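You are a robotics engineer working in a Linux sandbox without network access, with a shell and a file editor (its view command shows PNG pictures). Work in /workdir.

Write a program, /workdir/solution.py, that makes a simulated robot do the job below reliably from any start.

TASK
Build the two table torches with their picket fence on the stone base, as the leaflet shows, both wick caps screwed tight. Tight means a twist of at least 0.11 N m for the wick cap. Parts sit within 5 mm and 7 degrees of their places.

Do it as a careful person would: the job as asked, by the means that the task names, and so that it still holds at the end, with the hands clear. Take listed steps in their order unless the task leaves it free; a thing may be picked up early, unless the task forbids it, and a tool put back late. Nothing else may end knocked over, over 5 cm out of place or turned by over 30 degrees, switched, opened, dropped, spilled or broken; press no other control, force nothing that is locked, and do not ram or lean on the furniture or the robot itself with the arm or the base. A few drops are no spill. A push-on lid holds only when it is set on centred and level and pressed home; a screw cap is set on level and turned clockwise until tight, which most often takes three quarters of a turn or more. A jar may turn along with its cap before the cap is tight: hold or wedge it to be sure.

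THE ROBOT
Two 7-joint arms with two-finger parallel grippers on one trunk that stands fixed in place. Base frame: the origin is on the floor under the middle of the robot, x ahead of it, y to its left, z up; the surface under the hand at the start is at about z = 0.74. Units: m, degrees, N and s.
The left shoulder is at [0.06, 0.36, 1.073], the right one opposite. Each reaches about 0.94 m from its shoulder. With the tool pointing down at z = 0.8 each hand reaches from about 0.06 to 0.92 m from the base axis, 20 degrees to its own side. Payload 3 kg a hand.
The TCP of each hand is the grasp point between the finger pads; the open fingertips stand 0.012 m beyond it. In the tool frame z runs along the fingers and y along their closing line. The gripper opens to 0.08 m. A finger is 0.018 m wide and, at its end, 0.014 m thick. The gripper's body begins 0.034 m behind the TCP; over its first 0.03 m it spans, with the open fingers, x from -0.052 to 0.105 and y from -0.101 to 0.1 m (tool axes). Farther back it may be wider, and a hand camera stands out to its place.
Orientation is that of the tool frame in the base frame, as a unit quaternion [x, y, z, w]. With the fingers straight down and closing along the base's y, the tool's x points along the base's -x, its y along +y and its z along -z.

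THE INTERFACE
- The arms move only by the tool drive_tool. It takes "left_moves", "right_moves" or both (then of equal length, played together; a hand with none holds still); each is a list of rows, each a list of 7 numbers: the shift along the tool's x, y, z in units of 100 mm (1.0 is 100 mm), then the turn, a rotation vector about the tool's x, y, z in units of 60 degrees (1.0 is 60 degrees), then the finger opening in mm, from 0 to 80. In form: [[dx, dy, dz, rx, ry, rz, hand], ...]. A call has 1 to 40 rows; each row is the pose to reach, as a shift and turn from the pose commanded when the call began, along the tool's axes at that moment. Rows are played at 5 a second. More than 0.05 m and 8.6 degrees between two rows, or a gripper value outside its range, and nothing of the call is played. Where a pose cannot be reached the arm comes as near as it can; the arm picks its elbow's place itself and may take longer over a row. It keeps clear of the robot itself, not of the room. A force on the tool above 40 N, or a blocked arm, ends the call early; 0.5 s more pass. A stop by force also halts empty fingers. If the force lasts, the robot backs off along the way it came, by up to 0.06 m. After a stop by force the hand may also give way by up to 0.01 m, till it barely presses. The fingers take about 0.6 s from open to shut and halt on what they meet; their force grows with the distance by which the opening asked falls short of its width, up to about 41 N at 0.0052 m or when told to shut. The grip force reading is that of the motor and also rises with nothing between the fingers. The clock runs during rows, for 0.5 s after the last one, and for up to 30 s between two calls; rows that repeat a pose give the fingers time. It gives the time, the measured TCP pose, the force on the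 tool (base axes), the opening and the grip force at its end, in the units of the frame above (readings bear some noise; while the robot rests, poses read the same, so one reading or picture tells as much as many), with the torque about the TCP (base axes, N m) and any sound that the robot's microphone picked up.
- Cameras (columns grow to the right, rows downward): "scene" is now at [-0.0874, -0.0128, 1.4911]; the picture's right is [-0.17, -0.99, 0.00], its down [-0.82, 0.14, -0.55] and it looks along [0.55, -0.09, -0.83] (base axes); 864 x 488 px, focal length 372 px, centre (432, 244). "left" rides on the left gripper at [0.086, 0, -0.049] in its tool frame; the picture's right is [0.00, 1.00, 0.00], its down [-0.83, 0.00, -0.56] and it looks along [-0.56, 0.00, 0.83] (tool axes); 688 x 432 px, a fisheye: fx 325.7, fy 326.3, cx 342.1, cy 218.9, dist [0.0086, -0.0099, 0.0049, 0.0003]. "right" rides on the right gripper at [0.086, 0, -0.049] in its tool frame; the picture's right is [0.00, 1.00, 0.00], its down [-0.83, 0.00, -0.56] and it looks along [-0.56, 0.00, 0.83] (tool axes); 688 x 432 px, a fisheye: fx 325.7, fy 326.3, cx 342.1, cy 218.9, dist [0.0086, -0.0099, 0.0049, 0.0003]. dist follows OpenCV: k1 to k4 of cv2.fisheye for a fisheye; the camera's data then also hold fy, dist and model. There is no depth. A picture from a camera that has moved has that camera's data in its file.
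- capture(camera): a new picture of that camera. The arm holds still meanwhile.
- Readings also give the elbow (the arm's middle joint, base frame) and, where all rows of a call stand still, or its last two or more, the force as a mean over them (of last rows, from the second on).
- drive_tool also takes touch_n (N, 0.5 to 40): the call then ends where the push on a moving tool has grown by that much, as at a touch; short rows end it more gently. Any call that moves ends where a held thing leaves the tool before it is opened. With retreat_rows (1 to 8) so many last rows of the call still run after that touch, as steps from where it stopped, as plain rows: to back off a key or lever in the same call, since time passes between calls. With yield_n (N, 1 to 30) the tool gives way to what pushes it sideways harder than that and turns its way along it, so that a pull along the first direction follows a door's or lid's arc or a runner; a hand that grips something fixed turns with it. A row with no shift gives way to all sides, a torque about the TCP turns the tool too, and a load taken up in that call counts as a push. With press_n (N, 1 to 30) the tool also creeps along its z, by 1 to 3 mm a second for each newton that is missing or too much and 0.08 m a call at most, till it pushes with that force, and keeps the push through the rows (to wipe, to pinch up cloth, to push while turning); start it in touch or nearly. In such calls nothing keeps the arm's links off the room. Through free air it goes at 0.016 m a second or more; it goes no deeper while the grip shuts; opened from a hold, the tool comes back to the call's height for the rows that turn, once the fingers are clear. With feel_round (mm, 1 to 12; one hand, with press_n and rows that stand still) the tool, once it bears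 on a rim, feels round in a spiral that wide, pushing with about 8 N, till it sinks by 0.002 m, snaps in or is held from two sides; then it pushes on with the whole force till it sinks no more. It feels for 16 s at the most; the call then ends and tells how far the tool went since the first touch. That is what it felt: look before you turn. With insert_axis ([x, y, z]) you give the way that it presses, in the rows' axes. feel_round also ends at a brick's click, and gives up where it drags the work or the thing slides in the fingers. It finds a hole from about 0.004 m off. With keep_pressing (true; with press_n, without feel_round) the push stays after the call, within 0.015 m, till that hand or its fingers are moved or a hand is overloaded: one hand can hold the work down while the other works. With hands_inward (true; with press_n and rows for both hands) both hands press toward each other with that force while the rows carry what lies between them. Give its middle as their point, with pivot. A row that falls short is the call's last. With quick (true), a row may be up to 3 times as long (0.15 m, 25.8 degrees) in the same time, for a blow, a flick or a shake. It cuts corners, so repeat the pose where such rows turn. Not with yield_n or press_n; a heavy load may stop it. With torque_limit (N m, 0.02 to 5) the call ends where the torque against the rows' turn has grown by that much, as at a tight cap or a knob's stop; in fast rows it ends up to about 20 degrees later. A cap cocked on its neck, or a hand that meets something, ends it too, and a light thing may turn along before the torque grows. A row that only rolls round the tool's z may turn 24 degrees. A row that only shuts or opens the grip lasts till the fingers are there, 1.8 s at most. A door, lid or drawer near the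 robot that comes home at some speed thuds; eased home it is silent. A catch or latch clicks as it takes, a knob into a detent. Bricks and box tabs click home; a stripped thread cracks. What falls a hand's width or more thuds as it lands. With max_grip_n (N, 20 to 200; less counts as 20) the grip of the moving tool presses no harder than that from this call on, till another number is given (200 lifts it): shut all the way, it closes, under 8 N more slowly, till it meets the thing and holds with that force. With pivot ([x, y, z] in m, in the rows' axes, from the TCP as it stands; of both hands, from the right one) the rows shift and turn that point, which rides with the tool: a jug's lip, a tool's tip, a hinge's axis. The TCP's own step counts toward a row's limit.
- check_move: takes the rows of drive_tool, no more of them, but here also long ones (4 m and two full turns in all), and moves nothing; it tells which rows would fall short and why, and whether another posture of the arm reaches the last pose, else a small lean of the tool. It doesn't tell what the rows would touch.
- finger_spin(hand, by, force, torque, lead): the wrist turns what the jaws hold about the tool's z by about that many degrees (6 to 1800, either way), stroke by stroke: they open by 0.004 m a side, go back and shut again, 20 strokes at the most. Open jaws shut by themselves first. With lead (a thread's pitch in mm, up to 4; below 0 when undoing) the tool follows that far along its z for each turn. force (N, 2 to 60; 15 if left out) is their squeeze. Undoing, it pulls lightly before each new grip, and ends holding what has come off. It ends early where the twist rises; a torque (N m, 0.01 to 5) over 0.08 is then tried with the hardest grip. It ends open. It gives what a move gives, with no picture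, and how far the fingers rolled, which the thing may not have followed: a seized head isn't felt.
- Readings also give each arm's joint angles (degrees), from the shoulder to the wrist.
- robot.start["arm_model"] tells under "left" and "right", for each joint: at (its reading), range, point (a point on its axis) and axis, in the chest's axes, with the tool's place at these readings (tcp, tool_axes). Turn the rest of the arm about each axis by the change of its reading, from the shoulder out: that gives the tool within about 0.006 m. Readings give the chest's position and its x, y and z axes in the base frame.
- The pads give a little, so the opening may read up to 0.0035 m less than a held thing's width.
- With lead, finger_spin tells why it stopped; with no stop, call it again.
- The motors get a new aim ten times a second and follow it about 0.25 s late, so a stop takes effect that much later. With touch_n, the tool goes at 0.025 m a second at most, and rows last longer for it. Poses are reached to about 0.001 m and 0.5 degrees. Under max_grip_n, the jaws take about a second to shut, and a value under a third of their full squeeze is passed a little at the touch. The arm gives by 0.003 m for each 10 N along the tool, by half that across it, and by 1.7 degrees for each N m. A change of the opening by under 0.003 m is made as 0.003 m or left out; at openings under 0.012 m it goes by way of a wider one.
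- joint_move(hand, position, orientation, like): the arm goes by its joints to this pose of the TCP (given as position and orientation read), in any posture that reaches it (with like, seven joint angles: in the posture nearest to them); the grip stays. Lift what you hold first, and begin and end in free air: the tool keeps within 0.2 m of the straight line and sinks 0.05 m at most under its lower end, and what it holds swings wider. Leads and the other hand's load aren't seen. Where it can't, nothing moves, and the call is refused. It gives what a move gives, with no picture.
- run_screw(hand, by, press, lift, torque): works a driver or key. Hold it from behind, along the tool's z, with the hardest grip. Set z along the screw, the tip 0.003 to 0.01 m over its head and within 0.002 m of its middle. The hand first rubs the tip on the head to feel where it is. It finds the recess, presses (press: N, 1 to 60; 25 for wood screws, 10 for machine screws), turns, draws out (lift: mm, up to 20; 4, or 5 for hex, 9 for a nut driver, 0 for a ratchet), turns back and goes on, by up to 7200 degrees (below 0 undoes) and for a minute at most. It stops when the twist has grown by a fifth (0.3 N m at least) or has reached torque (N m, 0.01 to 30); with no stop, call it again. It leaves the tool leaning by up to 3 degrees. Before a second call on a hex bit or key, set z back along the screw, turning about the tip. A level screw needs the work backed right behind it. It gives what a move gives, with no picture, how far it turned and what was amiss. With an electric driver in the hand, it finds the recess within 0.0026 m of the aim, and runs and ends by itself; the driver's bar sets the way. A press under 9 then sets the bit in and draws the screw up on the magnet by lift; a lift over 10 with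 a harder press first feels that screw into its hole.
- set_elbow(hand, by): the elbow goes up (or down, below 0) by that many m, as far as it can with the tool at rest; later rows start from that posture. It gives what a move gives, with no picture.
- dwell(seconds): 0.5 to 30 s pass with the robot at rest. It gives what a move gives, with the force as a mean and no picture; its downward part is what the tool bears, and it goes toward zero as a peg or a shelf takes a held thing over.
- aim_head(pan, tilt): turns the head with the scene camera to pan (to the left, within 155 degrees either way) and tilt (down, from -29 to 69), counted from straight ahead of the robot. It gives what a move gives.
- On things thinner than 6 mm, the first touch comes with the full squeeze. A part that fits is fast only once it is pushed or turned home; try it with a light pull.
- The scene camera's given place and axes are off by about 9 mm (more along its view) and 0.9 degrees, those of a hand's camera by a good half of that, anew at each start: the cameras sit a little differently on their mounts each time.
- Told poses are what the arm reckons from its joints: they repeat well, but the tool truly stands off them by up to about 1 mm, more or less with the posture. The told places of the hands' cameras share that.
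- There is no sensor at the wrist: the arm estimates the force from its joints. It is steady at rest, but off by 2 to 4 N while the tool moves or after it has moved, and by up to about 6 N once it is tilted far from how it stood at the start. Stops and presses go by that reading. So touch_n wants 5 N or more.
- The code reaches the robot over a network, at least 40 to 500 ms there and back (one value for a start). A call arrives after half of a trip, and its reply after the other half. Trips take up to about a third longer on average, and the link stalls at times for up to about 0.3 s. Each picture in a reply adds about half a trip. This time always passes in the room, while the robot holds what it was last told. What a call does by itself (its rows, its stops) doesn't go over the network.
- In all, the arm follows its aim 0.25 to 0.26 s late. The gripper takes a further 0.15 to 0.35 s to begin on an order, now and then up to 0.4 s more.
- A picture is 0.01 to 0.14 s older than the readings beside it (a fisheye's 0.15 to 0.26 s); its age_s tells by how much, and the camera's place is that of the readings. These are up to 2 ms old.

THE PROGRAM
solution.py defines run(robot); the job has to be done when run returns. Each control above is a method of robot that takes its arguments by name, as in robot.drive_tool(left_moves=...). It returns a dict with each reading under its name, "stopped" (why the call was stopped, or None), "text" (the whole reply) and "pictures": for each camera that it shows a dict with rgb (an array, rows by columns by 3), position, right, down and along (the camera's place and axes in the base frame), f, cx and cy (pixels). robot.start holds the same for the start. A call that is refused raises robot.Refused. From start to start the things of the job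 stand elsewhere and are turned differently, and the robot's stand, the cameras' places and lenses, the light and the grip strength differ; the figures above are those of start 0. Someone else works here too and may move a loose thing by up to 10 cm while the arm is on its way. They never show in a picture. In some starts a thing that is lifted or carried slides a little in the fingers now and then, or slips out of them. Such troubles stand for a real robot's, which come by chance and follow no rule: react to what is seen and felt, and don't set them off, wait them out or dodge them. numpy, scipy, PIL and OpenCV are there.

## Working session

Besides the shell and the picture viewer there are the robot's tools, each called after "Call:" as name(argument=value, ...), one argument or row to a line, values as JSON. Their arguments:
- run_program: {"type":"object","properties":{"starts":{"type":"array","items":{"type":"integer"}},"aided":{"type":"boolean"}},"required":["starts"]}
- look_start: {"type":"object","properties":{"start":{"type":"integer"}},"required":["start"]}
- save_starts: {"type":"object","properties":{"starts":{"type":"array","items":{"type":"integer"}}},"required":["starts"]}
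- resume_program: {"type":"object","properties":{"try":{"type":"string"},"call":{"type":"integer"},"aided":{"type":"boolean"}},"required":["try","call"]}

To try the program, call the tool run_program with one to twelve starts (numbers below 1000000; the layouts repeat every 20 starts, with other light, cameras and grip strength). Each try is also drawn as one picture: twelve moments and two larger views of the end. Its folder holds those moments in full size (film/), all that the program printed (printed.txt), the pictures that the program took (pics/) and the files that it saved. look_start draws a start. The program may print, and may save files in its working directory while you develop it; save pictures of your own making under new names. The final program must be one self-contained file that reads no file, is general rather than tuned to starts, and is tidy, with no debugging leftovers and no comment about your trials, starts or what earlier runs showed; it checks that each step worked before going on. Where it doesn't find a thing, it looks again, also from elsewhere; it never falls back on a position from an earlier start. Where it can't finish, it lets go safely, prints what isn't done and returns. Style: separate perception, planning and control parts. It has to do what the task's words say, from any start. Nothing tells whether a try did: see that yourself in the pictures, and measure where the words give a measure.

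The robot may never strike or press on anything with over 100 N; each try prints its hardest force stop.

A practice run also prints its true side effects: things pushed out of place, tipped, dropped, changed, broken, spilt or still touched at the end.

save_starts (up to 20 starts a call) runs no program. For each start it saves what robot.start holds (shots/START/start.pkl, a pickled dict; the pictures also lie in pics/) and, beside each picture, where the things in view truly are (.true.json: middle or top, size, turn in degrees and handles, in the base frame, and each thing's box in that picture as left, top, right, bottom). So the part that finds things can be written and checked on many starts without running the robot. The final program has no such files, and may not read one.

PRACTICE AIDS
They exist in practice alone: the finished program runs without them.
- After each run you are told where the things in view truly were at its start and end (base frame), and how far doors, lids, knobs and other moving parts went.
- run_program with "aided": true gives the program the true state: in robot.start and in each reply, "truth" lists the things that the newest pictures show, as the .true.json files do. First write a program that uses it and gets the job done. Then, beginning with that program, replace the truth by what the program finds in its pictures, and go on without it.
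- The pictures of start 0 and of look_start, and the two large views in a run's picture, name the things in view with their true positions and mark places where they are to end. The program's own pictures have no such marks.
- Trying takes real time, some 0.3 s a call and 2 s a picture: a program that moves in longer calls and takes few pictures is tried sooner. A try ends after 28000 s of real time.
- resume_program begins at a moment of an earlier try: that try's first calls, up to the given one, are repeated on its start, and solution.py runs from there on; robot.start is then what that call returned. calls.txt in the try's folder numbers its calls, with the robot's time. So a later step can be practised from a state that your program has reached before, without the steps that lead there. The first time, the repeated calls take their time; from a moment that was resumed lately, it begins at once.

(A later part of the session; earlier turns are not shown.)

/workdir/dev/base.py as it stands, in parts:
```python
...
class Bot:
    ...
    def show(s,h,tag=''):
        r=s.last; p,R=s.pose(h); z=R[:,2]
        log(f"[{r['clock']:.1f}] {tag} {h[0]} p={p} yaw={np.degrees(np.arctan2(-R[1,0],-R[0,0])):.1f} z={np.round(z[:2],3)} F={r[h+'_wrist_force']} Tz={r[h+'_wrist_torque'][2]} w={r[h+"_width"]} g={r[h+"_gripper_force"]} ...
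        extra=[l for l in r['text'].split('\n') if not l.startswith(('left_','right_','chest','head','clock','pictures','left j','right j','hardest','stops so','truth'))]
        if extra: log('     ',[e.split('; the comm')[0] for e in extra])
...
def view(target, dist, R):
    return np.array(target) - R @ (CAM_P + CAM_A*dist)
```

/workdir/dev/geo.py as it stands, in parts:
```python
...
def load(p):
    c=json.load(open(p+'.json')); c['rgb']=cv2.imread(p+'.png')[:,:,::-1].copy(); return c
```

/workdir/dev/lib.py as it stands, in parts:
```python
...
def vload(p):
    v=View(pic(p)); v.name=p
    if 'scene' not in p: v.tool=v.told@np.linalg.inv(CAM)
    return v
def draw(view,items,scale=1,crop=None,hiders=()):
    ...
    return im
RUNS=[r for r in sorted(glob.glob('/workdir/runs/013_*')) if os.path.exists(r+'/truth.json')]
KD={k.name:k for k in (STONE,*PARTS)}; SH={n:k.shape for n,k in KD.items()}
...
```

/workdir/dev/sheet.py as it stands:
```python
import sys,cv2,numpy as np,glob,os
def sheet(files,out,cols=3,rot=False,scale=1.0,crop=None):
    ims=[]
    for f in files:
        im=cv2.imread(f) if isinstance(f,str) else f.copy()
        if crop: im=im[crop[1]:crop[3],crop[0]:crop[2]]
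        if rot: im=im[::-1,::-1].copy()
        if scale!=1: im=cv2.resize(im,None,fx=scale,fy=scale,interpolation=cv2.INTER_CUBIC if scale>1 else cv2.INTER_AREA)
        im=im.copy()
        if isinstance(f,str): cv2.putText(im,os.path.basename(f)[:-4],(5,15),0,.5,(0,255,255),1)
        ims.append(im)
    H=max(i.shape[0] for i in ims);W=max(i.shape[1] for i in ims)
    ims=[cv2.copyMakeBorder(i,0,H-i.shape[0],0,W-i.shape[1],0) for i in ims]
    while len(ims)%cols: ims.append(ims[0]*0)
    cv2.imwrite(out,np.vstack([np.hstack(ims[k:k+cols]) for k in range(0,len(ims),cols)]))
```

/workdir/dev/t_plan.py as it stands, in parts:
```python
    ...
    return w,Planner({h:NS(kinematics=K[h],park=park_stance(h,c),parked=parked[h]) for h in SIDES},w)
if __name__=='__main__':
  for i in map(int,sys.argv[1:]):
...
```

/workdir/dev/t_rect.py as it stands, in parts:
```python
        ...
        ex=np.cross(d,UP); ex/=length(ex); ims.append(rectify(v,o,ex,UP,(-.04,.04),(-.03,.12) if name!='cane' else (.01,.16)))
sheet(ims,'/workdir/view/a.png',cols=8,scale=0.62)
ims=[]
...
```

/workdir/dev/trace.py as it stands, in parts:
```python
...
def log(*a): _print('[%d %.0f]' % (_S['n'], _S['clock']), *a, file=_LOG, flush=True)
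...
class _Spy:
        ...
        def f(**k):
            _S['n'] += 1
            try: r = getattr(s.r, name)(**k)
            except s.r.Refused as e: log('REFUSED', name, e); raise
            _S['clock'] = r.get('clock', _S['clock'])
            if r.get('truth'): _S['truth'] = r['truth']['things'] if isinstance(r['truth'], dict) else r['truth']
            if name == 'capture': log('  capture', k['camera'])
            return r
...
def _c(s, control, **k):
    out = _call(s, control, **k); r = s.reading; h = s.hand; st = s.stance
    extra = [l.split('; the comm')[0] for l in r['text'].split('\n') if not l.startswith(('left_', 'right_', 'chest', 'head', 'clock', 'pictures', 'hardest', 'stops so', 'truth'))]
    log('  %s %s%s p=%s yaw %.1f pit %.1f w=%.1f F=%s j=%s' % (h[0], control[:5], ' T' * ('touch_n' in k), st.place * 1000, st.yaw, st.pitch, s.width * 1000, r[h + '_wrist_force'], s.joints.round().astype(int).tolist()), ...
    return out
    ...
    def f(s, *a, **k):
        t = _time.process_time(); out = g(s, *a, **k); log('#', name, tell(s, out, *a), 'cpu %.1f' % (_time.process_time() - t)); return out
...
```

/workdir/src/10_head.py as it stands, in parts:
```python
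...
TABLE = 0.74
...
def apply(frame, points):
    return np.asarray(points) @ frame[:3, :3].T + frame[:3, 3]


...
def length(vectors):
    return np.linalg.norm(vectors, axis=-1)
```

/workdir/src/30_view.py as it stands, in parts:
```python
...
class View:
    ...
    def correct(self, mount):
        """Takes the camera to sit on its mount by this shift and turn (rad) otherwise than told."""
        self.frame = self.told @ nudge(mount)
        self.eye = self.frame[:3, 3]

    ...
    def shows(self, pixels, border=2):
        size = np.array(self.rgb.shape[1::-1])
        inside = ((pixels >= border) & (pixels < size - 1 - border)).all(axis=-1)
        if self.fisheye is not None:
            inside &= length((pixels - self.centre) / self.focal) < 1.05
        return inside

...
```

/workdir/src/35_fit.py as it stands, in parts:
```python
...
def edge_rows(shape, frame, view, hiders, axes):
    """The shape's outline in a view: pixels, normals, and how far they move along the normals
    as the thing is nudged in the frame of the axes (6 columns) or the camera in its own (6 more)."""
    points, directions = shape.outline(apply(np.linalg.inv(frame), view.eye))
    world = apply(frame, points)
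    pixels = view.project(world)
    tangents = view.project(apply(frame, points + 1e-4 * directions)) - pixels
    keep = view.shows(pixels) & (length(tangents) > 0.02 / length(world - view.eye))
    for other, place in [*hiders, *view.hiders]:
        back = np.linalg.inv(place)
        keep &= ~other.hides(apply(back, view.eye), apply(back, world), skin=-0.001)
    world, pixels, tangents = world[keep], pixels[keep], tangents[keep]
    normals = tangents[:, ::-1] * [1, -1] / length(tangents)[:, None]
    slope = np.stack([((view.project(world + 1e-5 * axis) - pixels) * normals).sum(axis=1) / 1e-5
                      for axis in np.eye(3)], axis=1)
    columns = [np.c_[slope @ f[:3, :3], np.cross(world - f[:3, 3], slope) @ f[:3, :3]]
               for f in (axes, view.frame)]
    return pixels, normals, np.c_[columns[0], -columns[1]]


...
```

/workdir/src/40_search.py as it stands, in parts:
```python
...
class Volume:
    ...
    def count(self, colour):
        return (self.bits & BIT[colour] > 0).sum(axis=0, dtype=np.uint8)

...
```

Call:
run_program(
  starts=[10],
  aided=true,
)

```text
start 10: the program ran to its end; ended at 641 s after 329 calls; force stops 0; side effects: none; picture: runs/015_start10/film.png
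truly, at the start (base frame, m): small picket fence middle [0.365, 0.051, 0.779], turned -83.0 degrees; bamboo cane middle [0.436, 0.358, 0.816], turned -83.0 degrees; torch basket middle [0.486, 0.212, 0.784], turned 98.0 degrees; torch canister middle [0.492, -0.368, 0.773], turned 122.0 degrees; bamboo cane middle [0.444, 0.294, 0.816], turned -83.0 degrees; torch basket middle [0.351, 0.243, 0.784], turned -12.0 degrees; torch canister middle [0.571, -0.171, 0.773], turned -79.0 degrees; wick cap middle [0.472, -0.141, 0.756], turned 149.0 degrees; wick cap middle [0.426, -0.286, 0.756], turned -84.0 degrees; leaflet middle [0.776, -0.177, 0.873], turned -92.0 degrees; pink rugby ball middle [0.65, 0.41, 0.796], turned -87.0 degrees; cane holder middle [0.44, 0.326, 0.755], turned -83.0 degrees; torch base stone middle [0.5, 0.03, 0.758], turned -90.0 degrees
truly, at the end (base frame, m): small picket fence middle [0.347, -0.01, 0.779], turned -84.0 degrees; bamboo cane middle [0.5, -0.04, 0.818], turned -158.0 degrees; torch basket middle [0.486, 0.212, 0.784], turned 98.0 degrees; torch canister middle [0.492, -0.368, 0.773], turned 122.0 degrees; bamboo cane middle [0.5, 0.1, 0.818], turned 6.0 degrees; torch basket middle [0.351, 0.243, 0.784], turned -12.0 degrees; torch canister middle [0.571, -0.171, 0.773], turned -79.0 degrees; wick cap middle [0.472, -0.141, 0.756], turned 149.0 degrees; wick cap middle [0.426, -0.286, 0.756], turned -84.0 degrees; pink rugby ball middle [0.65, 0.41, 0.796], turned -87.0 degrees; cane holder middle [0.44, 0.326, 0.755], turned -83.0 degrees; leaflet middle [0.776, -0.177, 0.873], turned -92.0 degrees
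Trying to fit the right cane: the cane is no longer where it was.
Trying to fit the right cane: the cane is not seen on its seat.
Trying to fit the picket fence: the hand met something on its way to the fence.
Trying to fit the picket fence: the seat for the fence is not seen clearly.
Trying to fit the picket fence: the fence is no longer where it was.
Trying to fit the picket fence: the seat for the fence is not seen clearly.
Trying to fit the picket fence: the seat for the fence is not seen clearly.
Trying to fit the picket fence: the seat for the fence is not seen clearly.
Not done: fit the picket fence, fit the left basket, fit the right basket, fit the left canister, fit the right canister, fit the left cap, tighten the left cap, fit the right cap, tighten the right cap.
```

```bash
cd /workdir; cut -c1-210 runs/015_start10/log.txt | sed -n '1,130p' | grep -v capture
```

```text
[0 0]     fit stone  n1 sup 1.00 at [493.6  40.9 740. ] lean 0.0 yaw 0.2 by [-6.4  0.9  0. ] [0.  0.  0.2] 
[1 2]   l drive p=[ 513.1  391.3 1079.9] yaw 0.0 pit -0.1 w=80.0 F=[-1.3, -0.1, 0.4] j=[0, -16, -3, 135, -1, 61, -3] left joints allow a turn about the tool's z of: [250.0, -130.0]
[2 4]   l joint p=[ 513.1  391.5 1079.5] yaw 0.0 pit -0.2 w=80.0 F=[-1.5, -0.3, 3.3] j=[-26, -17, 20, 135, 7, 62, -10]
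[3 5]   r drive p=[ 513.9 -309.1 1080.1] yaw -0.0 pit 0.1 w=80.0 F=[1.7, 0.4, -1.3] j=[4, -16, 2, 135, 0, 61, 6] right joints allow a turn about the tool's z of: [120.0, -220.0]
[4 7]   r joint p=[ 512.9 -308.8 1080. ] yaw -0.0 pit 0.0 w=80.0 F=[1.1, -1.4, -1.2] j=[-22, -18, 26, 135, 9, 62, -1]
[6 9]   l drive p=[ 494.2  390.3 1080.4] yaw -0.1 pit -19.7 w=80.0 F=[0.3, 0.0, 1.9] j=[-26, -8, 22, 123, 1, 84, -6] left joints allow a turn about the tool's z of: [200.0, -120.0]
[8 12]   l drive p=[ 463.3  391.1 1060.2] yaw -70.0 pit -0.3 w=80.0 F=[-1.8, -0.5, 1.0] j=[-15, -24, 10, 145, 4, 59, -78] left joints allow a turn about the tool's z of: [140.0, -240.0]
[10 15]   l drive p=[464.5 140.6 990.5] yaw -79.9 pit 0.2 w=80.0 F=[-2.2, 0.3, 0.4] j=[-2, -10, 30, 141, 7, 47, -57] left joints allow a turn about the tool's z of: [150.0, -210.0]
[12 18]   l drive p=[424.1  80.9 969.4] yaw 0.1 pit 0.3 w=80.0 F=[-1.5, 3.4, 1.0] j=[-9, -10, 46, 143, 10, 44, 30] left joints allow a turn about the tool's z of: [240.0, -120.0]
[14 21]   l drive p=[ 463.5   80.6 1030. ] yaw 54.8 pit 0.1 w=80.0 F=[-2.4, 1.6, 1.9] j=[-16, -11, 49, 133, 10, 55, 82] left joints allow a turn about the tool's z of: [290.0, -70.0]
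[16 24]   l drive p=[ 513.   390.9 1080.1] yaw -0.1 pit 0.0 w=80.0 F=[-1.8, -0.8, 0.1] j=[-21, -17, 16, 135, 5, 62, -8] left joints allow a turn about the tool's z of: [210.0, -170.0]
[17 26]   r drive p=[ 493.6 -309.1 1080.3] yaw 0.0 pit -19.8 w=80.0 F=[-0.7, 1.0, 0.1] j=[-22, -8, 27, 123, 5, 84, 3] right joints allow a turn about the tool's z of: [120.0, -210.0]
[19 29]   r drive p=[ 463.2 -309.2 1059.5] yaw 70.2 pit 0.4 w=80.0 F=[1.1, -1.3, -1.3] j=[-11, -25, 17, 145, 9, 60, -70] right joints allow a turn about the tool's z of: [230.0, -150.0]
[21 32]   r drive p=[465.  -59.2 989. ] yaw 79.9 pit -0.2 w=80.0 F=[0.3, -2.1, -0.8] j=[0, -2, 37, 133, 1, 48, -44] right joints allow a turn about the tool's z of: [160.0, -160.0]
[23 35]   r drive p=[423.8   0.6 970.1] yaw -0.2 pit 0.0 w=80.0 F=[1.3, -1.0, -1.2] j=[5, 2, 39, 133, -2, 46, 46] right joints allow a turn about the tool's z of: [70.0, -250.0]
[25 38]   r drive p=[ 463.1    0.7 1030.3] yaw -54.9 pit 0.1 w=80.0 F=[0.0, -3.0, -3.2] j=[6, 2, 36, 123, -1, 55, 98] right joints allow a turn about the tool's z of: [20.0, -300.0]
[27 41]   r drive p=[ 513.8 -309.6 1079.1] yaw 0.2 pit -0.1 w=80.0 F=[0.8, 1.9, -0.8] j=[-7, -16, 12, 135, 4, 61, 3] right joints allow a turn about the tool's z of: [120.0, -220.0]
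[28 42]   r joint p=[ 512.6 -309.  1080.1] yaw 0.2 pit -0.2 w=80.0 F=[1.4, 0.4, -1.0] j=[-21, -18, 26, 135, 9, 62, -1]
[28 42]     fit stone  n5 sup 0.96 at [498.3  30.8 740. ] lean 0.0 yaw 0.0 by [-5.3 -0.  -0. ] [0. 0. 0.]  [-4.9 -0.5 -1.5] [-1.04, -0.03, -0.56]
[28 42]     fit stone  n5 sup 0.98 at [501.4  29.1 740.2] lean 0.0 yaw -0.1 by [-2.2 -1.7  0.2] [ 0.  -0.  -0.1]  [-3.5 -2.5 -6.9] [0.04, 0.3, 0.21]
[28 42]     fit stone  n10 sup 0.66 at [501.4  29.8 740. ] lean 0.0 yaw -0.2 by [0.  0.7 0. ] [ 0.  0. -0.] 
[28 42]     fit cane  n10 sup 0.57 at [441.5 295.1 746. ] lean 0.0 yaw 0.0 by [-2.2 -0.8  0. ] [0. 0. 0.] ERR [-2.5  1.1  0. ] tilt 0
[28 42]     fit cane  n10 sup 0.63 at [438.6 371.5 746. ] lean 0.0 yaw 0.0 by [0.  0.6 0. ] [0. 0. 0.] ERR [ 2.6 13.5  0. ] tilt 0
[28 42]     fit fence  n10 sup 0.54 at [368.  52. 740.] lean 0.0 yaw 7.6 by [-0.4  1.2  0. ] [0.  0.  0.1] ERR [1.  0.7 0. ] tilt 0
[28 42]     fit basket  n10 sup 0.65 at [349.4 243.6 740. ] lean 0.0 yaw 0.0 by [ 0.8 -2.2  0. ] [0. 0. 0.] ERR [-1.6  0.6  0. ] tilt 0
[28 42]     fit basket  n10 sup 0.65 at [485.5 212.8 740. ] lean 0.0 yaw 0.0 by [1.8 2.  0. ] [0. 0. 0.] ERR [-0.5  0.8  0. ] tilt 0
[28 42]     fit canister  n10 sup 0.93 at [ 491.5 -368.3  740. ] lean 0.0 yaw 0.0 by [-2.1  0.8  0. ] [0. 0. 0.] ERR [-0.5 -0.3 -0.5] tilt 0
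[28 42]     fit canister  n10 sup 0.81 at [ 571.9 -172.4  740. ] lean 0.0 yaw 0.0 by [-1.7  1.8  0. ] [0. 0. 0.] ERR [ 0.9 -1.4 -0.5] tilt 0
[28 42]     fit cap  n10 sup 0.71 at [ 473.1 -142.8  740. ] lean 0.0 yaw 0.0 by [-0.5  1.4  0. ] [0. 0. 0.] ERR [ 1.1 -1.8  0.5] tilt 0
[28 42]     fit cap  n10 sup 0.83 at [ 426.6 -286.6  740. ] lean 0.0 yaw 0.0 by [ 3.  -2.5  0. ] [0. 0. 0.] ERR [ 0.6 -0.6  0.5] tilt 0
[28 42] # find_parts [('cane', [-6.0, 27.0]), ('cane', [-6.0, 34.0]), ('fence', [-13.0, 2.0]), ('basket', [-15.0, 21.0]), ('basket', [-2.0, 18.0]), ('canister', [-1.0, -40.0]), ('canister', [7.0, -20.0]), ('cap
[28 42] # map_room (2915, array([-565.,  625.]), None) cpu 1.1
[28 42] # transfer ('basket', array([-1.6, 18.3]), 'left pitch 0 yaw -105 0 cost 0.87 via 000') cpu 0.8
[28 42] # transfer ('canister', array([  7. , -20.2]), 'right pitch 0 yaw 0 0 cost 0.42 via 000') cpu 0.8
[28 42] # transfer ('cap', array([ -2.8, -17.3]), 'right pitch 0 yaw 60 0 cost 0.84 via 000') cpu 0.9
[28 42] # transfer ('cane', array([-6. , 26.5]), 'left pitch 0 yaw -90 0 cost 1.83 via 000') cpu 0.8
[28 42] # transfer ('cane', array([-6.3, 34.2]), 'left pitch -24 yaw 90 0 cost 3.86 via 000') cpu 0.4
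[29 56]   l drive p=[441.8 294.7 954.6] yaw -89.8 pit 0.1 w=44.1 F=[-0.6, 3.2, 2.3] j=[0, -17, 10, 156, 5, 41, -84] left joints allow a turn about the tool's z of: [130.0, -240.0]
[30 56]     fit cane  n1 sup 0.53 at [442.6 294.2 746. ] lean 0.0 yaw 0.0 by [ 1.1 -0.9  0. ] [0. 0. 0.] ERR [-1.4  0.2  0. ] tilt 0
[31 61]   l drive T p=[442.8 294.5 870.5] yaw -89.8 pit 0.1 w=44.1 F=[-1.0, 2.7, 2.3] j=[-1, -3, 11, 158, 2, 24, -81] left joints allow a turn about the tool's z of: [130.0, -200.0]
[32 61]     fit cane  n1 sup 0.68 at [442.9 291.5 746. ] lean 0.0 yaw 0.0 by [ 0.4 -2.6  0. ] [0. 0. 0.] ERR [-1.1 -2.5  0. ] tilt 0
[33 63]   l drive T p=[442.6 291.6 869.6] yaw -90.0 pit -0.2 w=44.1 F=[-0.5, -0.4, 2.7] j=[0, -3, 11, 158, 1, 25, -80] left joints allow a turn about the tool's z of: [130.0, -200.0]
[34 65]   l drive p=[442.6 291.6 869.6] yaw -90.0 pit -0.2 w=19.4 F=[-0.6, -0.4, 2.7] j=[0, -3, 11, 158, 1, 25, -80] left joints allow a turn about the tool's z of: [130.0, -200.0]
[35 67]   l drive p=[442.1 291.5 905.2] yaw -90.0 pit -0.2 w=19.4 F=[-0.4, 0.3, -1.0] j=[0, -9, 11, 158, 3, 32, -82] left joints allow a turn about the tool's z of: [130.0, -240.0]
[36 72]   l drive p=[ 501.8   99.6 1054.7] yaw -0.3 pit -0.1 w=19.2 F=[-2.8, 1.6, 0.8] j=[-6, -6, 36, 127, 4, 58, 27] left joints allow a turn about the tool's z of: [230.0, -90.0]
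[37 74]   l drive p=[501.5 139.7 924.1] yaw 0.1 pit -0.0 w=19.2 F=[-2.6, -0.1, 3.1] j=[-8, 5, 34, 138, -4, 38, 29] left joints allow a turn about the tool's z of: [270.0, -90.0]
[39 76]   l drive p=[501.9 100.1 924.5] yaw -0.7 pit -0.1 w=19.2 F=[-2.3, 0.2, 1.3] j=[-5, 8, 35, 134, -6, 39, 34] left joints allow a turn about the tool's z of: [280.0, -80.0]
[40 76]     fit cane HELD n2 sup 0.92 at [497.8  99.7 800.9] lean 1.8 yaw 89.3 by [0.4 0.1 0.1] [-0.   1.8 -0. ] ERR [-0.  -0.  -0.1] tilt 0
[40 76]     fit stone  n2 sup 1.00 at [498.2  30.6 740. ] lean 0.0 yaw 0.1 by [-3.1  0.8  0. ] [0.  0.  0.2] ERR [-1.8  0.6  0. ] tilt 0
[41 78]   l drive p=[498.1  99.7 905.9] yaw -0.7 pit 1.6 w=19.2 F=[-2.0, 0.0, 1.7] j=[-4, 10, 34, 136, -10, 34, 37] left joints allow a turn about the tool's z of: [280.0, -80.0]
[42 82]   l drive T p=[498.7 101.  871.8] yaw -0.7 pit 1.6 w=19.2 F=[-3.6, -0.3, 2.4] j=[-4, 15, 33, 136, -17, 30, 42] left joints allow a turn about the tool's z of: [280.0, -80.0] stopped in row 19 (left hand
[42 82] # insert ('cane', 'foot-seat 0.1') cpu 0.2
[43 84]   l drive p=[498.7 101.  871.8] yaw -0.7 pit 1.6 w=44.3 F=[-3.6, -0.2, 2.5] j=[-4, 15, 33, 136, -17, 30, 42] left joints allow a turn about the tool's z of: [280.0, -80.0]
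[44 86]   l drive p=[498.  100.9 916.9] yaw -0.7 pit 1.6 w=44.3 F=[-1.8, 1.4, 0.9] j=[-6, 8, 37, 136, -9, 36, 36] left joints allow a turn about the tool's z of: [280.0, -80.0]
[45 86]     fit cane  n1 sup 0.96 at [498.7 100.8 747.7] lean 0.7 yaw 89.3 by [ 0.  -0.4 -0.3] [ 0.7 -0.1 -0. ] ERR [-0.4  0.7 -0.3] tilt 0
[46 90]   l drive p=[ 512.9  390.  1081. ] yaw 0.2 pit 0.0 w=44.3 F=[-1.2, -0.6, 1.0] j=[-17, -17, 13, 135, 4, 62, -7] left joints allow a turn about the tool's z of: [210.0, -130.0]
[47 91]   l joint p=[ 513.4  391.1 1080.3] yaw 0.2 pit 0.0 w=44.3 F=[-1.2, -1.5, 0.5] j=[-24, -17, 19, 135, 6, 62, -9]
[47 91] # transfer ('cane', array([-6. , 34.1]), 'left pitch -24 yaw 90 0 cost 3.86 via 000') cpu 0.4
[48 96]   l drive p=[439.1 371.1 954.8] yaw 89.8 pit -24.0 w=44.3 F=[-1.7, 0.1, 1.5] j=[-31, -16, 22, 154, 38, 53, 53] left joints allow a turn about the tool's z of: [270.0, -70.0]
[49 96]     fit cane  n1 sup 0.07 at [439.2 370.7 746. ] lean 0.0 yaw 0.0 by [ 0.5 -0.7  0. ] [0. 0. 0.] ERR [ 3.2 12.7  0. ] tilt 0
[49 96] PRINT Trying to fit the right cane: the cane is no longer where it was.
[50 97]   l drive p=[438.6 371.1 954.8] yaw 89.8 pit -24.0 w=44.3 F=[-1.6, 0.0, 1.7] j=[-31, -16, 22, 154, 38, 53, 53] left joints allow a turn about the tool's z of: [270.0, -70.0]
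[51 101]   l drive p=[ 514.   391.9 1080.2] yaw 0.0 pit -0.1 w=44.3 F=[-1.9, -0.2, -1.1] j=[-23, -17, 18, 135, 6, 62, -9] left joints allow a turn about the tool's z of: [210.0, -170.0]
[52 103]   l drive p=[ 493.6  390.4 1080.2] yaw 0.1 pit -19.8 w=44.3 F=[0.1, 1.4, -0.1] j=[-24, -8, 19, 123, 1, 84, -5] left joints allow a turn about the tool's z of: [200.0, -120.0]
[54 106]   l drive p=[ 463.2  390.7 1059.4] yaw -70.0 pit 0.0 w=44.3 F=[-2.9, 0.8, 1.0] j=[-15, -24, 10, 145, 5, 59, -78] left joints allow a turn about the tool's z of: [140.0, -240.0]
[56 109]   l drive p=[ 463.7  140.4 1054.3] yaw -79.9 pit 0.0 w=44.3 F=[-2.7, -0.8, -0.4] j=[-3, -16, 30, 137, 9, 57, -59] left joints allow a turn about the tool's z of: [150.0, -210.0]
[58 112]   l drive p=[ 423.6   81.7 1055.5] yaw -0.3 pit 0.0 w=44.3 F=[-1.7, 1.8, 2.3] j=[-12, -21, 46, 136, 18, 60, 24] left joints allow a turn about the tool's z of: [240.0, -120.0]
[60 115]   l drive p=[ 463.3   81.1 1054.7] yaw 55.3 pit 0.1 w=44.3 F=[-1.9, 1.4, 1.6] j=[-27, -17, 58, 130, 16, 60, 78] left joints allow a turn about the tool's z of: [290.0, -70.0]
[62 118]   l drive p=[ 514.1  391.2 1079.9] yaw -0.1 pit 0.0 w=44.3 F=[-0.5, 0.1, 0.8] j=[-27, -18, 22, 135, 7, 62, -10] left joints allow a turn about the tool's z of: [210.0, -170.0]
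[63 120]   r drive p=[ 494.3 -309.6 1080. ] yaw 0.1 pit -19.9 w=80.0 F=[3.5, -0.9, -0.3] j=[-22, -8, 26, 123, 5, 84, 2] right joints allow a turn about the tool's z of: [170.0, -210.0]
[65 123]   r drive p=[ 463.  -308.8 1059.8] yaw 69.9 pit 0.1 w=80.0 F=[1.0, -1.7, -0.6] j=[-9, -25, 16, 145, 8, 59, -69] right joints allow a turn about the tool's z of: [230.0, -150.0]
[67 126]   r drive p=[ 464.2  -58.8 1055.6] yaw 79.7 pit 0.1 w=80.0 F=[2.1, -3.0, -2.7] j=[0, -8, 35, 128, 6, 58, -47] right joints allow a turn about the tool's z of: [200.0, -160.0]
[69 129]   r drive p=[ 423.7    1.  1054.3] yaw 0.2 pit 0.3 w=80.0 F=[2.1, -1.6, -1.9] j=[-1, -7, 45, 127, 5, 58, 40] right joints allow a turn about the tool's z of: [110.0, -250.0]
[71 132]   r drive p=[ 463.5    0.1 1054.9] yaw -55.0 pit -0.5 w=80.0 F=[2.8, -0.1, -2.7] j=[-4, 0, 46, 121, 1, 59, 96] right joints allow a turn about the tool's z of: [20.0, -300.0]
[73 135]   r drive p=[ 513.1 -308.6 1081.2] yaw 0.0 pit -0.1 w=80.0 F=[0.8, 0.1, -1.7] j=[-14, -17, 20, 135, 6, 62, 2] right joints allow a turn about the tool's z of: [160.0, -220.0]
[74 136]   r joint p=[ 513.1 -309.5 1079.8] yaw -0.0 pit -0.1 w=80.0 F=[2.1, 0.8, -0.5] j=[-22, -18, 26, 135, 9, 62, -1]
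[74 136]     fit stone  n10 sup 0.65 at [501.   29.4 740. ] lean 0.0 yaw -0.1 by [ 2.7 -1.3  0. ] [ 0.   0.  -0.2] 
[74 136]     fit cane  n10 sup 0.54 at [438.  358.3 746. ] lean 0.0 yaw 0.0 by [ 4.4 -2.5  0. ] [0. 0. 0.] ERR [2.  0.3 0. ] tilt 0
[74 136]     fit fence  n10 sup 0.59 at [366.4  51.3 740. ] lean 0.0 yaw 8.6 by [-2.1  0.7  0. ] [0.  0.  1.1] ERR [-0.5 -0.   0. ] tilt 0
[74 136]     fit basket  n10 sup 0.66 at [349.5 243.1 740. ] lean 0.0 yaw 0.0 by [ 0.9 -2.7  0. ] [0. 0. 0.] ERR [-1.5  0.1  0. ] tilt 0
[74 136]     fit basket  n10 sup 0.67 at [485.8 211.9 740. ] lean 0.0 yaw 0.0 by [2.2 1.  0. ] [0. 0. 0.] ERR [-0.2 -0.1  0. ] tilt 0
[74 136]     fit canister  n10 sup 0.89 at [ 491.5 -368.6  740. ] lean 0.0 yaw 0.0 by [-2.1  0.5  0. ] [0. 0. 0.] ERR [-0.5 -0.6 -0.5] tilt 0
[74 136]     fit canister  n10 sup 0.85 at [ 570.8 -172.   740. ] lean 0.0 yaw 0.0 by [-2.8  2.1  0. ] [0. 0. 0.] ERR [-0.2 -1.  -0.5] tilt 0
[74 136]     fit cap  n10 sup 0.83 at [ 426.4 -286.8  740. ] lean 0.0 yaw 0.0 by [-2.3 -2.6  0. ] [0. 0. 0.] ERR [ 0.4 -0.8  0.5] tilt 0
[74 136]     fit cap  n10 sup 0.79 at [ 472.4 -142.8  740. ] lean 0.0 yaw 0.0 by [-1.2  1.3  0. ] [0. 0. 0.] ERR [ 0.4 -1.8  0.5] tilt 0
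[74 136] # find_parts [('cane', [-6.0, 33.0]), ('fence', [-13.0, 2.0]), ('basket', [-15.0, 21.0]), ('basket', [-2.0, 18.0]), ('canister', [-1.0, -40.0]), ('canister', [7.0, -20.0]), ('cap', [-7.0, -32.0]), ('ca
[74 136] # map_room (3292, array([-565.,  625.]), None) cpu 1.1
[74 136] # transfer ('basket', array([-1.5, 18.3]), 'left pitch 0 yaw -105 0 cost 0.86 via 000') cpu 0.8
[74 136] # transfer ('canister', array([  7. , -20.1]), 'right pitch 0 yaw -15 0 cost 0.43 via 000') cpu 0.9
[74 136] # transfer ('cap', array([ -2.9, -17.2]), 'right pitch 0 yaw 60 0 cost 0.84 via 000') cpu 0.9
[74 136] # transfer ('cane', array([-6.3, 32.9]), 'left pitch -12 yaw 75 0 cost 2.51 via 000') cpu 0.5
[75 148]   l drive p=[438.2 357.7 954.7] yaw 75.1 pit -12.3 w=44.3 F=[-1.1, -0.2, 0.9] j=[-33, -19, 31, 154, 28, 50, 51] left joints allow a turn about the tool's z of: [270.0, -90.0]
[76 148]     fit cane  n1 sup 0.62 at [435.5 360.8 746. ] lean 0.0 yaw 0.0 by [-2.5  2.5  0. ] [0. 0. 0.] ERR [-0.5  2.8  0. ] tilt 0
[77 153]   l drive T p=[435.8 361.2 870.2] yaw 75.0 pit -11.6 w=44.3 F=[-0.7, 0.4, 1.9] j=[-34, -4, 33, 157, 26, 32, 51] left joints allow a turn about the tool's z of: [260.0, -70.0]
[78 153]     fit cane  n1 sup 0.69 at [435.6 360.  746. ] lean 0.0 yaw 0.0 by [ 0.1 -0.7  0. ] [0. 0. 0.] ERR [-0.4  2.   0. ] tilt 0
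[79 155]   l drive T p=[435.8 360.3 870.4] yaw 74.6 pit -12.1 w=44.3 F=[-2.2, 1.9, 1.9] j=[-34, -4, 33, 157, 26, 32, 50] left joints allow a turn about the tool's z of: [260.0, -70.0]
[80 157]   l drive p=[435.8 360.3 870.4] yaw 74.6 pit -12.1 w=19.4 F=[-2.3, 2.0, 2.0] j=[-34, -4, 33, 157, 26, 32, 50] left joints allow a turn about the tool's z of: [260.0, -70.0]
[81 159]   l drive p=[435.5 360.4 904.7] yaw 74.6 pit -12.2 w=19.4 F=[-0.5, 0.5, -0.7] j=[-33, -11, 32, 157, 28, 40, 50] left joints allow a turn about the tool's z of: [260.0, -70.0]
[82 163]   l drive p=[ 501.5  -41.4 1054.7] yaw 0.2 pit -11.8 w=19.4 F=[-1.6, 0.4, 2.0] j=[-7, 22, 54, 100, -10, 74, 50] left joints allow a turn about the tool's z of: [290.0, -70.0]
[83 166]   l drive p=[501.3   0.2 925.9] yaw 0.2 pit -11.9 w=19.4 F=[-2.7, 0.3, 3.8] j=[-7, 27, 48, 114, -14, 58, 48] left joints allow a turn about the tool's z of: [280.0, -80.0]
```

```bash
cd /workdir; sed -i "s/('left_', 'right_', 'chest'/('left_', 'right_', 'left j', 'right j', 'chest'/" dev/trace.py; cat > dev/show.py <<'E'
# show.py run n n n ... : pictures of call n with the fits made after them
from lib import *
def mounts(run):
    F=json.load(open(run+'/fits.json')); M=[f['mount'] for f in F if any(f['mount'])]; return dict(left=np.array(M[0]),right=np.array(M[1])),F
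def getview(run,n,M):
    p=glob.glob(f'{run}/pics/{n:03d}_*.png')[0]; v=vload(p); h=p[:-4].split('_')[-1]
    if h in M: v.correct(M[h])
    return v
if __name__=='__main__':
    run=glob.glob('/workdir/runs/'+sys.argv[1])[0]; M,F=mounts(run); ims=[]; full='full' in sys.argv; only=[a for a in sys.argv[2:] if a in SH]
    for n in [int(a) for a in sys.argv[2:] if a.isdigit()]:
        v=getview(run,n,M); m=min(f['n'] for f in F if f['n']>=n)
        it=[(SH[f['name']],np.array(f['frame'])) for f in F if f['n']==m and (not only or f['name'] in only) and not (f['held'] and m!=n)]
        im=draw(v,it,1) if full else draw(v,it,2,(500,600)); cv2.putText(im,str(n),(5,20),0,.7,(255,255,255),2); ims.append(im)
    sheet(ims,'/workdir/view/a.png',cols=2 if full else 3)
E
cd dev; python3 show.py 015_start10 30 32 76 cane; cut -c1-190 ../runs/015_start10/log.txt | sed 's/left joints allow.*\]//;s/right joints allow.*\]//' | sed -n '131,260p' | grep -E "fit|PRINT|stopped| T " | grep -v n10
```

```text
[86 167]     fit cane HELD n2 sup 0.99 at [497.7 -40.2 800.8] lean 1.2 yaw -74.3 by [0.5 0.1 0.1] [0.1 1.2 0. ] ERR [ 0.2  0.7 -0.2] tilt 0
[86 167]     fit stone  n2 sup 0.87 at [498.7  30.6 740. ] lean 0.0 yaw 0.0 by [-2.3  1.3  0. ] [0.  0.  0.1] ERR [-1.3  0.6  0. ] tilt 0
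[88 174]   l drive T p=[499.3 -40.  872.3] yaw 0.2 pit -10.7 w=19.4 F=[-0.7, 0.1, 2.3] j=[1, 36, 43, 110, -21, 53, 55]  stopped 
[91 178]     fit cane  n1 sup 0.00 at [499.1 -39.6 748. ] lean 0.0 yaw -74.4 by [0. 0. 0.] [ 0.  0. -0.] ERR [-0.9  0.4  0. ] tilt 0
[91 178] PRINT Trying to fit the right cane: the cane is not seen on its seat.
[118 229]     fit fence  n1 sup 0.70 at [367.   52.7 740. ] lean 0.0 yaw 7.1 by [0.8 1.3 0. ] [ 0.   0.  -1.4] ERR [0.1 1.4 0. ] tilt 0
[119 233]   l drive T p=[348.5  50.5 829.9] yaw -82.9 pit -0.1 w=34.4 F=[-4.0, -0.9, 3.3] j=[8, 11, 35, 151, -19, 20, -22]  sto
[119 233] PRINT Trying to fit the picket fence: the hand met something on its way to the fence.
[146 286]     fit fence  n1 sup 0.63 at [349.6  -8.4 740. ] lean 0.0 yaw 6.8 by [-0.2  1.1  0. ] [ 0.   0.  -0.3] ERR [-0.4  1.4  0. ] tilt 0
[147 291]   l drive T p=[331.  -10.7 802.3] yaw -83.2 pit -0.2 w=34.4 F=[-2.7, -0.8, 2.5] j=[14, 23, 34, 142, -35, 23, -4] 
[148 291]     fit fence  n1 sup 0.60 at [348.4  -8.9 740. ] lean 0.0 yaw 6.9 by [-1.2 -0.4  0. ] [0. 0. 0.] ERR [-1.5  0.9  0. ] tilt 0
[149 293]   l drive T p=[329.5 -11.2 802.3] yaw -83.2 pit 0.3 w=34.4 F=[-2.2, -0.9, 2.6] j=[14, 22, 34, 143, -35, 22, -4] 
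[156 304]     fit fence HELD n2 sup 0.66 at [500.7  30.8 915.5] lean 1.7 yaw -0.9 by [-1.2 -0.3 -2.8] [ 1.5  1.  -0.2] ERR [-1.3  0.3  2.6] tilt 1
[156 304]     fit stone  n2 sup 1.00 at [498.4  30.9 740. ] lean 0.0 yaw 0.1 by [-2.7  0.3  0. ] [0.  0.  0.2] ERR [-1.6  0.9  0. ] tilt 0
[156 304]     fit cane  n2 sup 0.00 at [498.9 101.1 747.7] lean 0.7 yaw 89.3 by [0. 0. 0.] [ 0.  0. -0.] ERR [-0.3  0.9 -0.3] tilt 0
[156 304] PRINT Trying to fit the picket fence: the seat for the fence is not seen clearly.
[158 306]     fit fence HELD n1 sup 0.72 at [347.5  -9.2 995.2] lean 1.8 yaw 7.1 by [ 0.7  0.  -0.8] [-0.1 -0.6  0.1] ERR [-1.3  0.1  3.3] tilt 2
[161 314]   l drive T p=[330.4 -11.1 802.2] yaw -83.5 pit 0.4 w=8.2 F=[-0.5, -0.2, 2.3] j=[11, 23, 37, 142, -42, 22, 1]  stoppeTraceback (most recent call last):
  File "/workdir/dev/show.py", line 12, in <module>
    v=getview(run,n,M); m=min(f['n'] for f in F if f['n']>=n)
  File "/workdir/dev/show.py", line 6, in getview
    p=glob.glob(f'{run}/pics/{n:03d}_*.png')[0]; v=vload(p); h=p[:-4].split('_')[-1]
      ~~~~~~~~~~~~~~~~~~~~~~~~~~~~~~~~~~~~~~^^^
IndexError: list index out of range
```

View /workdir/view/a.png

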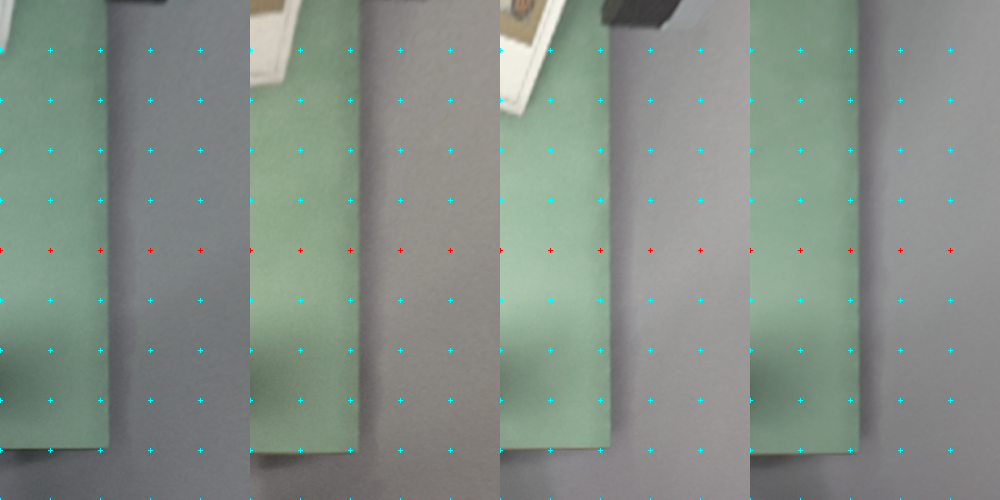

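```bash
cd /workdir; ls runs/015_start10/pics | grep png | head -24 | tr '\n' ' '; head -12 runs/015_start10/calls.txt; ls runs/015_start10/pics | wc -l
```

```text
000_left.png 000_right.png 000_scene.png 006_scene.png 008_left.png 011_left.png 013_left.png 016_left.png 018_left.png 022_right.png 024_right.png 027_right.png 030_right.png 032_right.png 038_left.png 041_left.png 049_left.png 051_left.png 057_left.png 063_left.png 068_left.png 070_left.png 073_left.png 075_left.png 1 2.0 s drive_tool
2 3.6 s joint_move
3 5.4 s drive_tool
4 7.0 s joint_move
5 7.2 s capture
6 9.0 s drive_tool
7 9.3 s capture
8 12.3 s drive_tool
9 12.5 s capture
10 15.0 s drive_tool
11 15.2 s capture
12 18.4 s drive_tool
236
```

```bash
cd /workdir/dev; python3 - <<'E'
s=open('show.py').read()
s=s.replace("p=glob.glob(f'{run}/pics/{n:03d}_*.png')[0];","C=[int(l.split('[')[1].split()[0]) for l in open(run+'/log.txt') if '  capture' in l]; p=sorted(q for q in glob.glob(f'{run}/pics/*.png') if '/000_' not in q)[C.index(n)];")
s=s.replace("sorted(q for q in glob.glob(f'{run}/pics/*.png') if '/000_' not in q)","sorted((q for q in glob.glob(f'{run}/pics/*.png') if '/000_' not in q),key=lambda q:int(q.split('/')[-1].split('_')[0]))")
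open('show.py','w').write(s)
E
python3 show.py 015_start10 30 32 76 91 154 156 cane fence
```

```text
(no output)
```

View /workdir/view/a.png

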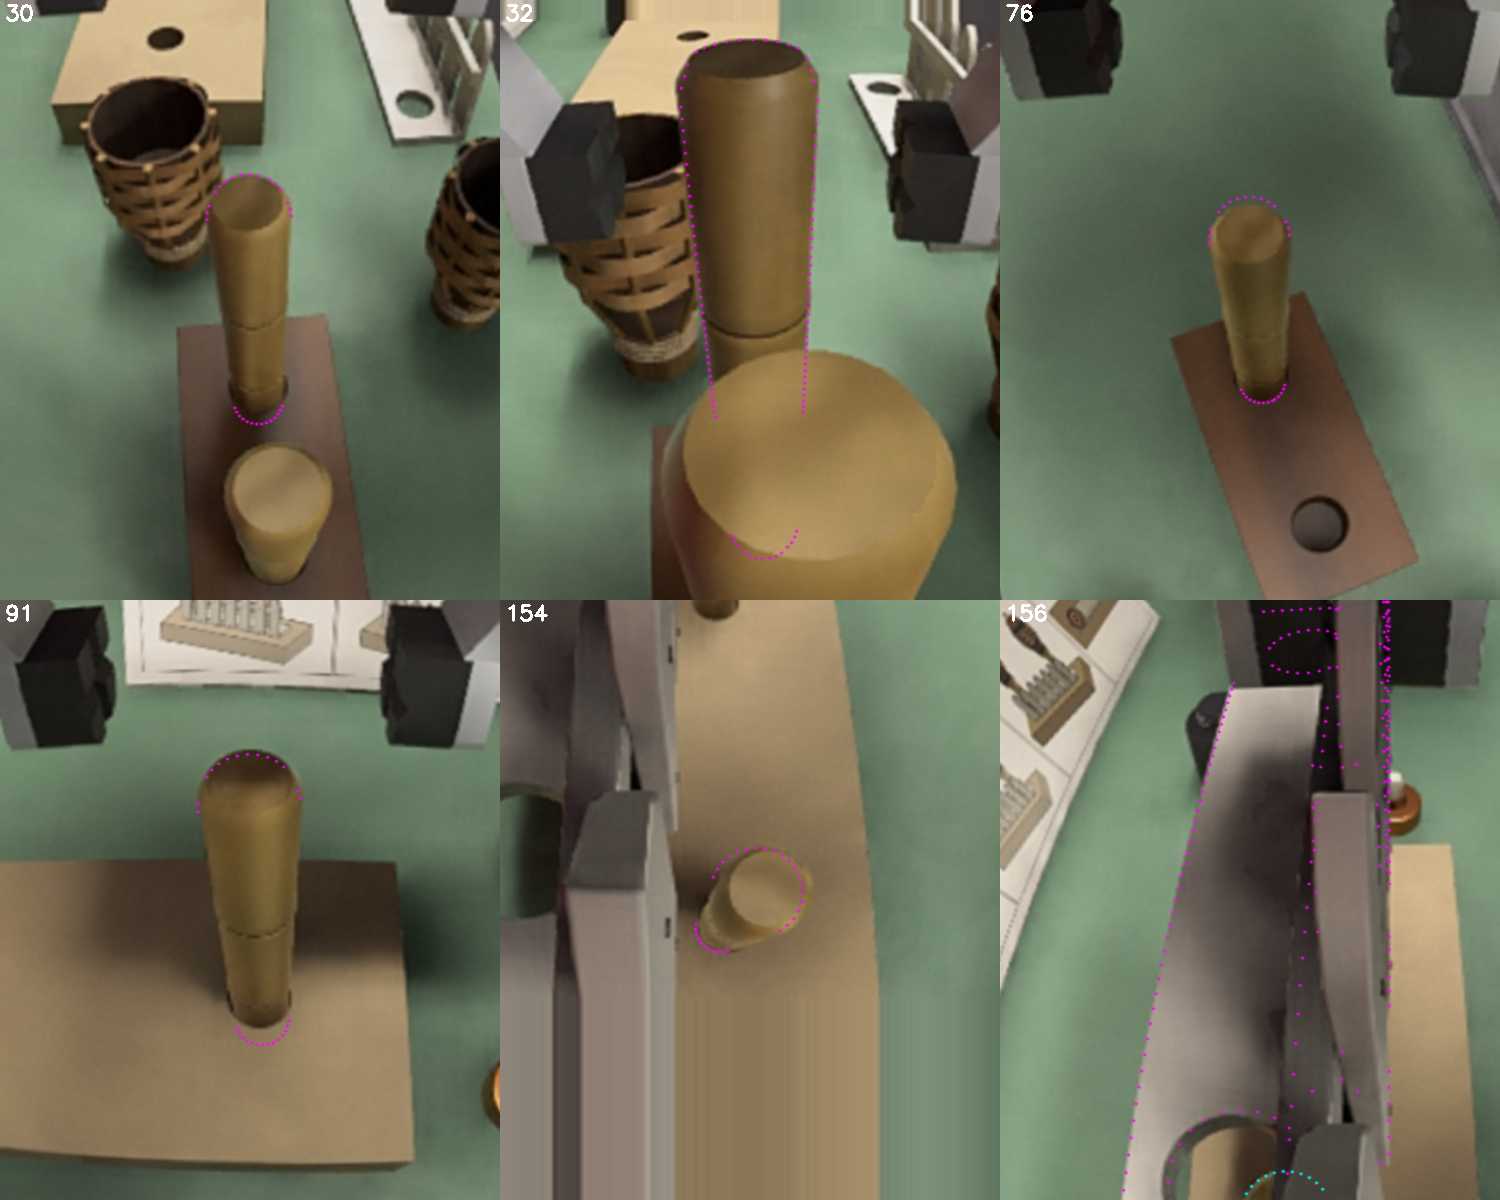

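```bash
cd /workdir; python3 - <<'E'
def sub(f,a,b):
    s=open(f).read(); assert s.count(a)==1,(f,a,s.count(a)); open(f,'w').write(s.replace(a,b))
sub('src/35_fit.py',"""    keep = view.shows(pixels) & (length(tangents) > 0.02 / length(world - view.eye))
""","""    broadside = length(tangents) * length(world - view.eye) / (1e-4 * view.focal[0])
    keep = view.shows(pixels) & (np.diff(np.floor(np.cumsum(broadside)), prepend=0) > 0)
""")
E
cd dev; cat > room.py <<'E'
from lib import *
run=glob.glob('/workdir/runs/'+sys.argv[1])[0]; IM=[]
F=json.load(open(run+'/fits.json'))
for f in sorted(glob.glob(run+'/room*.npy'),key=lambda p:int(p.split('room')[-1][:-4]))[:int(sys.argv[2]) if len(sys.argv)>2 else 2]:
    P=np.load(f); n=int(f.split('room')[-1][:-4]); c=[np.array(x['frame'])[:3,3] for x in F if x['name']=='stone' and x['n']<=n][-1]
    im=np.zeros((480,1100,3),np.uint8); px=lambda p:(int(550-(p[1]-c[1])*800),int(290-(p[0]-c[0])*800))
    for p in P[np.argsort(P[:,2])]: cv2.circle(im,px(p),3 if p[2]<1.015 else 1,cv2.applyColorMap(np.uint8([[min(255,(p[2]-TABLE)/.3*255)]]),cv2.COLORMAP_JET)[0,0].tolist(),-1)
    for x in F:
        if x['n']==n and x['support']>.5: cv2.polylines(im,[cv2.convexHull(np.array([px(p) for p in apply(np.array(x['frame']),SH[x['name']].corners)]))],True,(255,255,255),1)
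    IM.append(im)
sheet(IM,'../view/a.png',cols=1)
E
python3 room.py 015_start10; python3 - <<'E'
from show import *
run='/workdir/runs/015_start10'; M,F=mounts(run)
ims=[getview(run,n,M).rgb[::-1,::-1,::-1] for n in (8-1,146,148,154)]
sheet([np.ascontiguousarray(i) for i in ims],'../view/b.png',cols=2)
E
```

```text
(no output)
```

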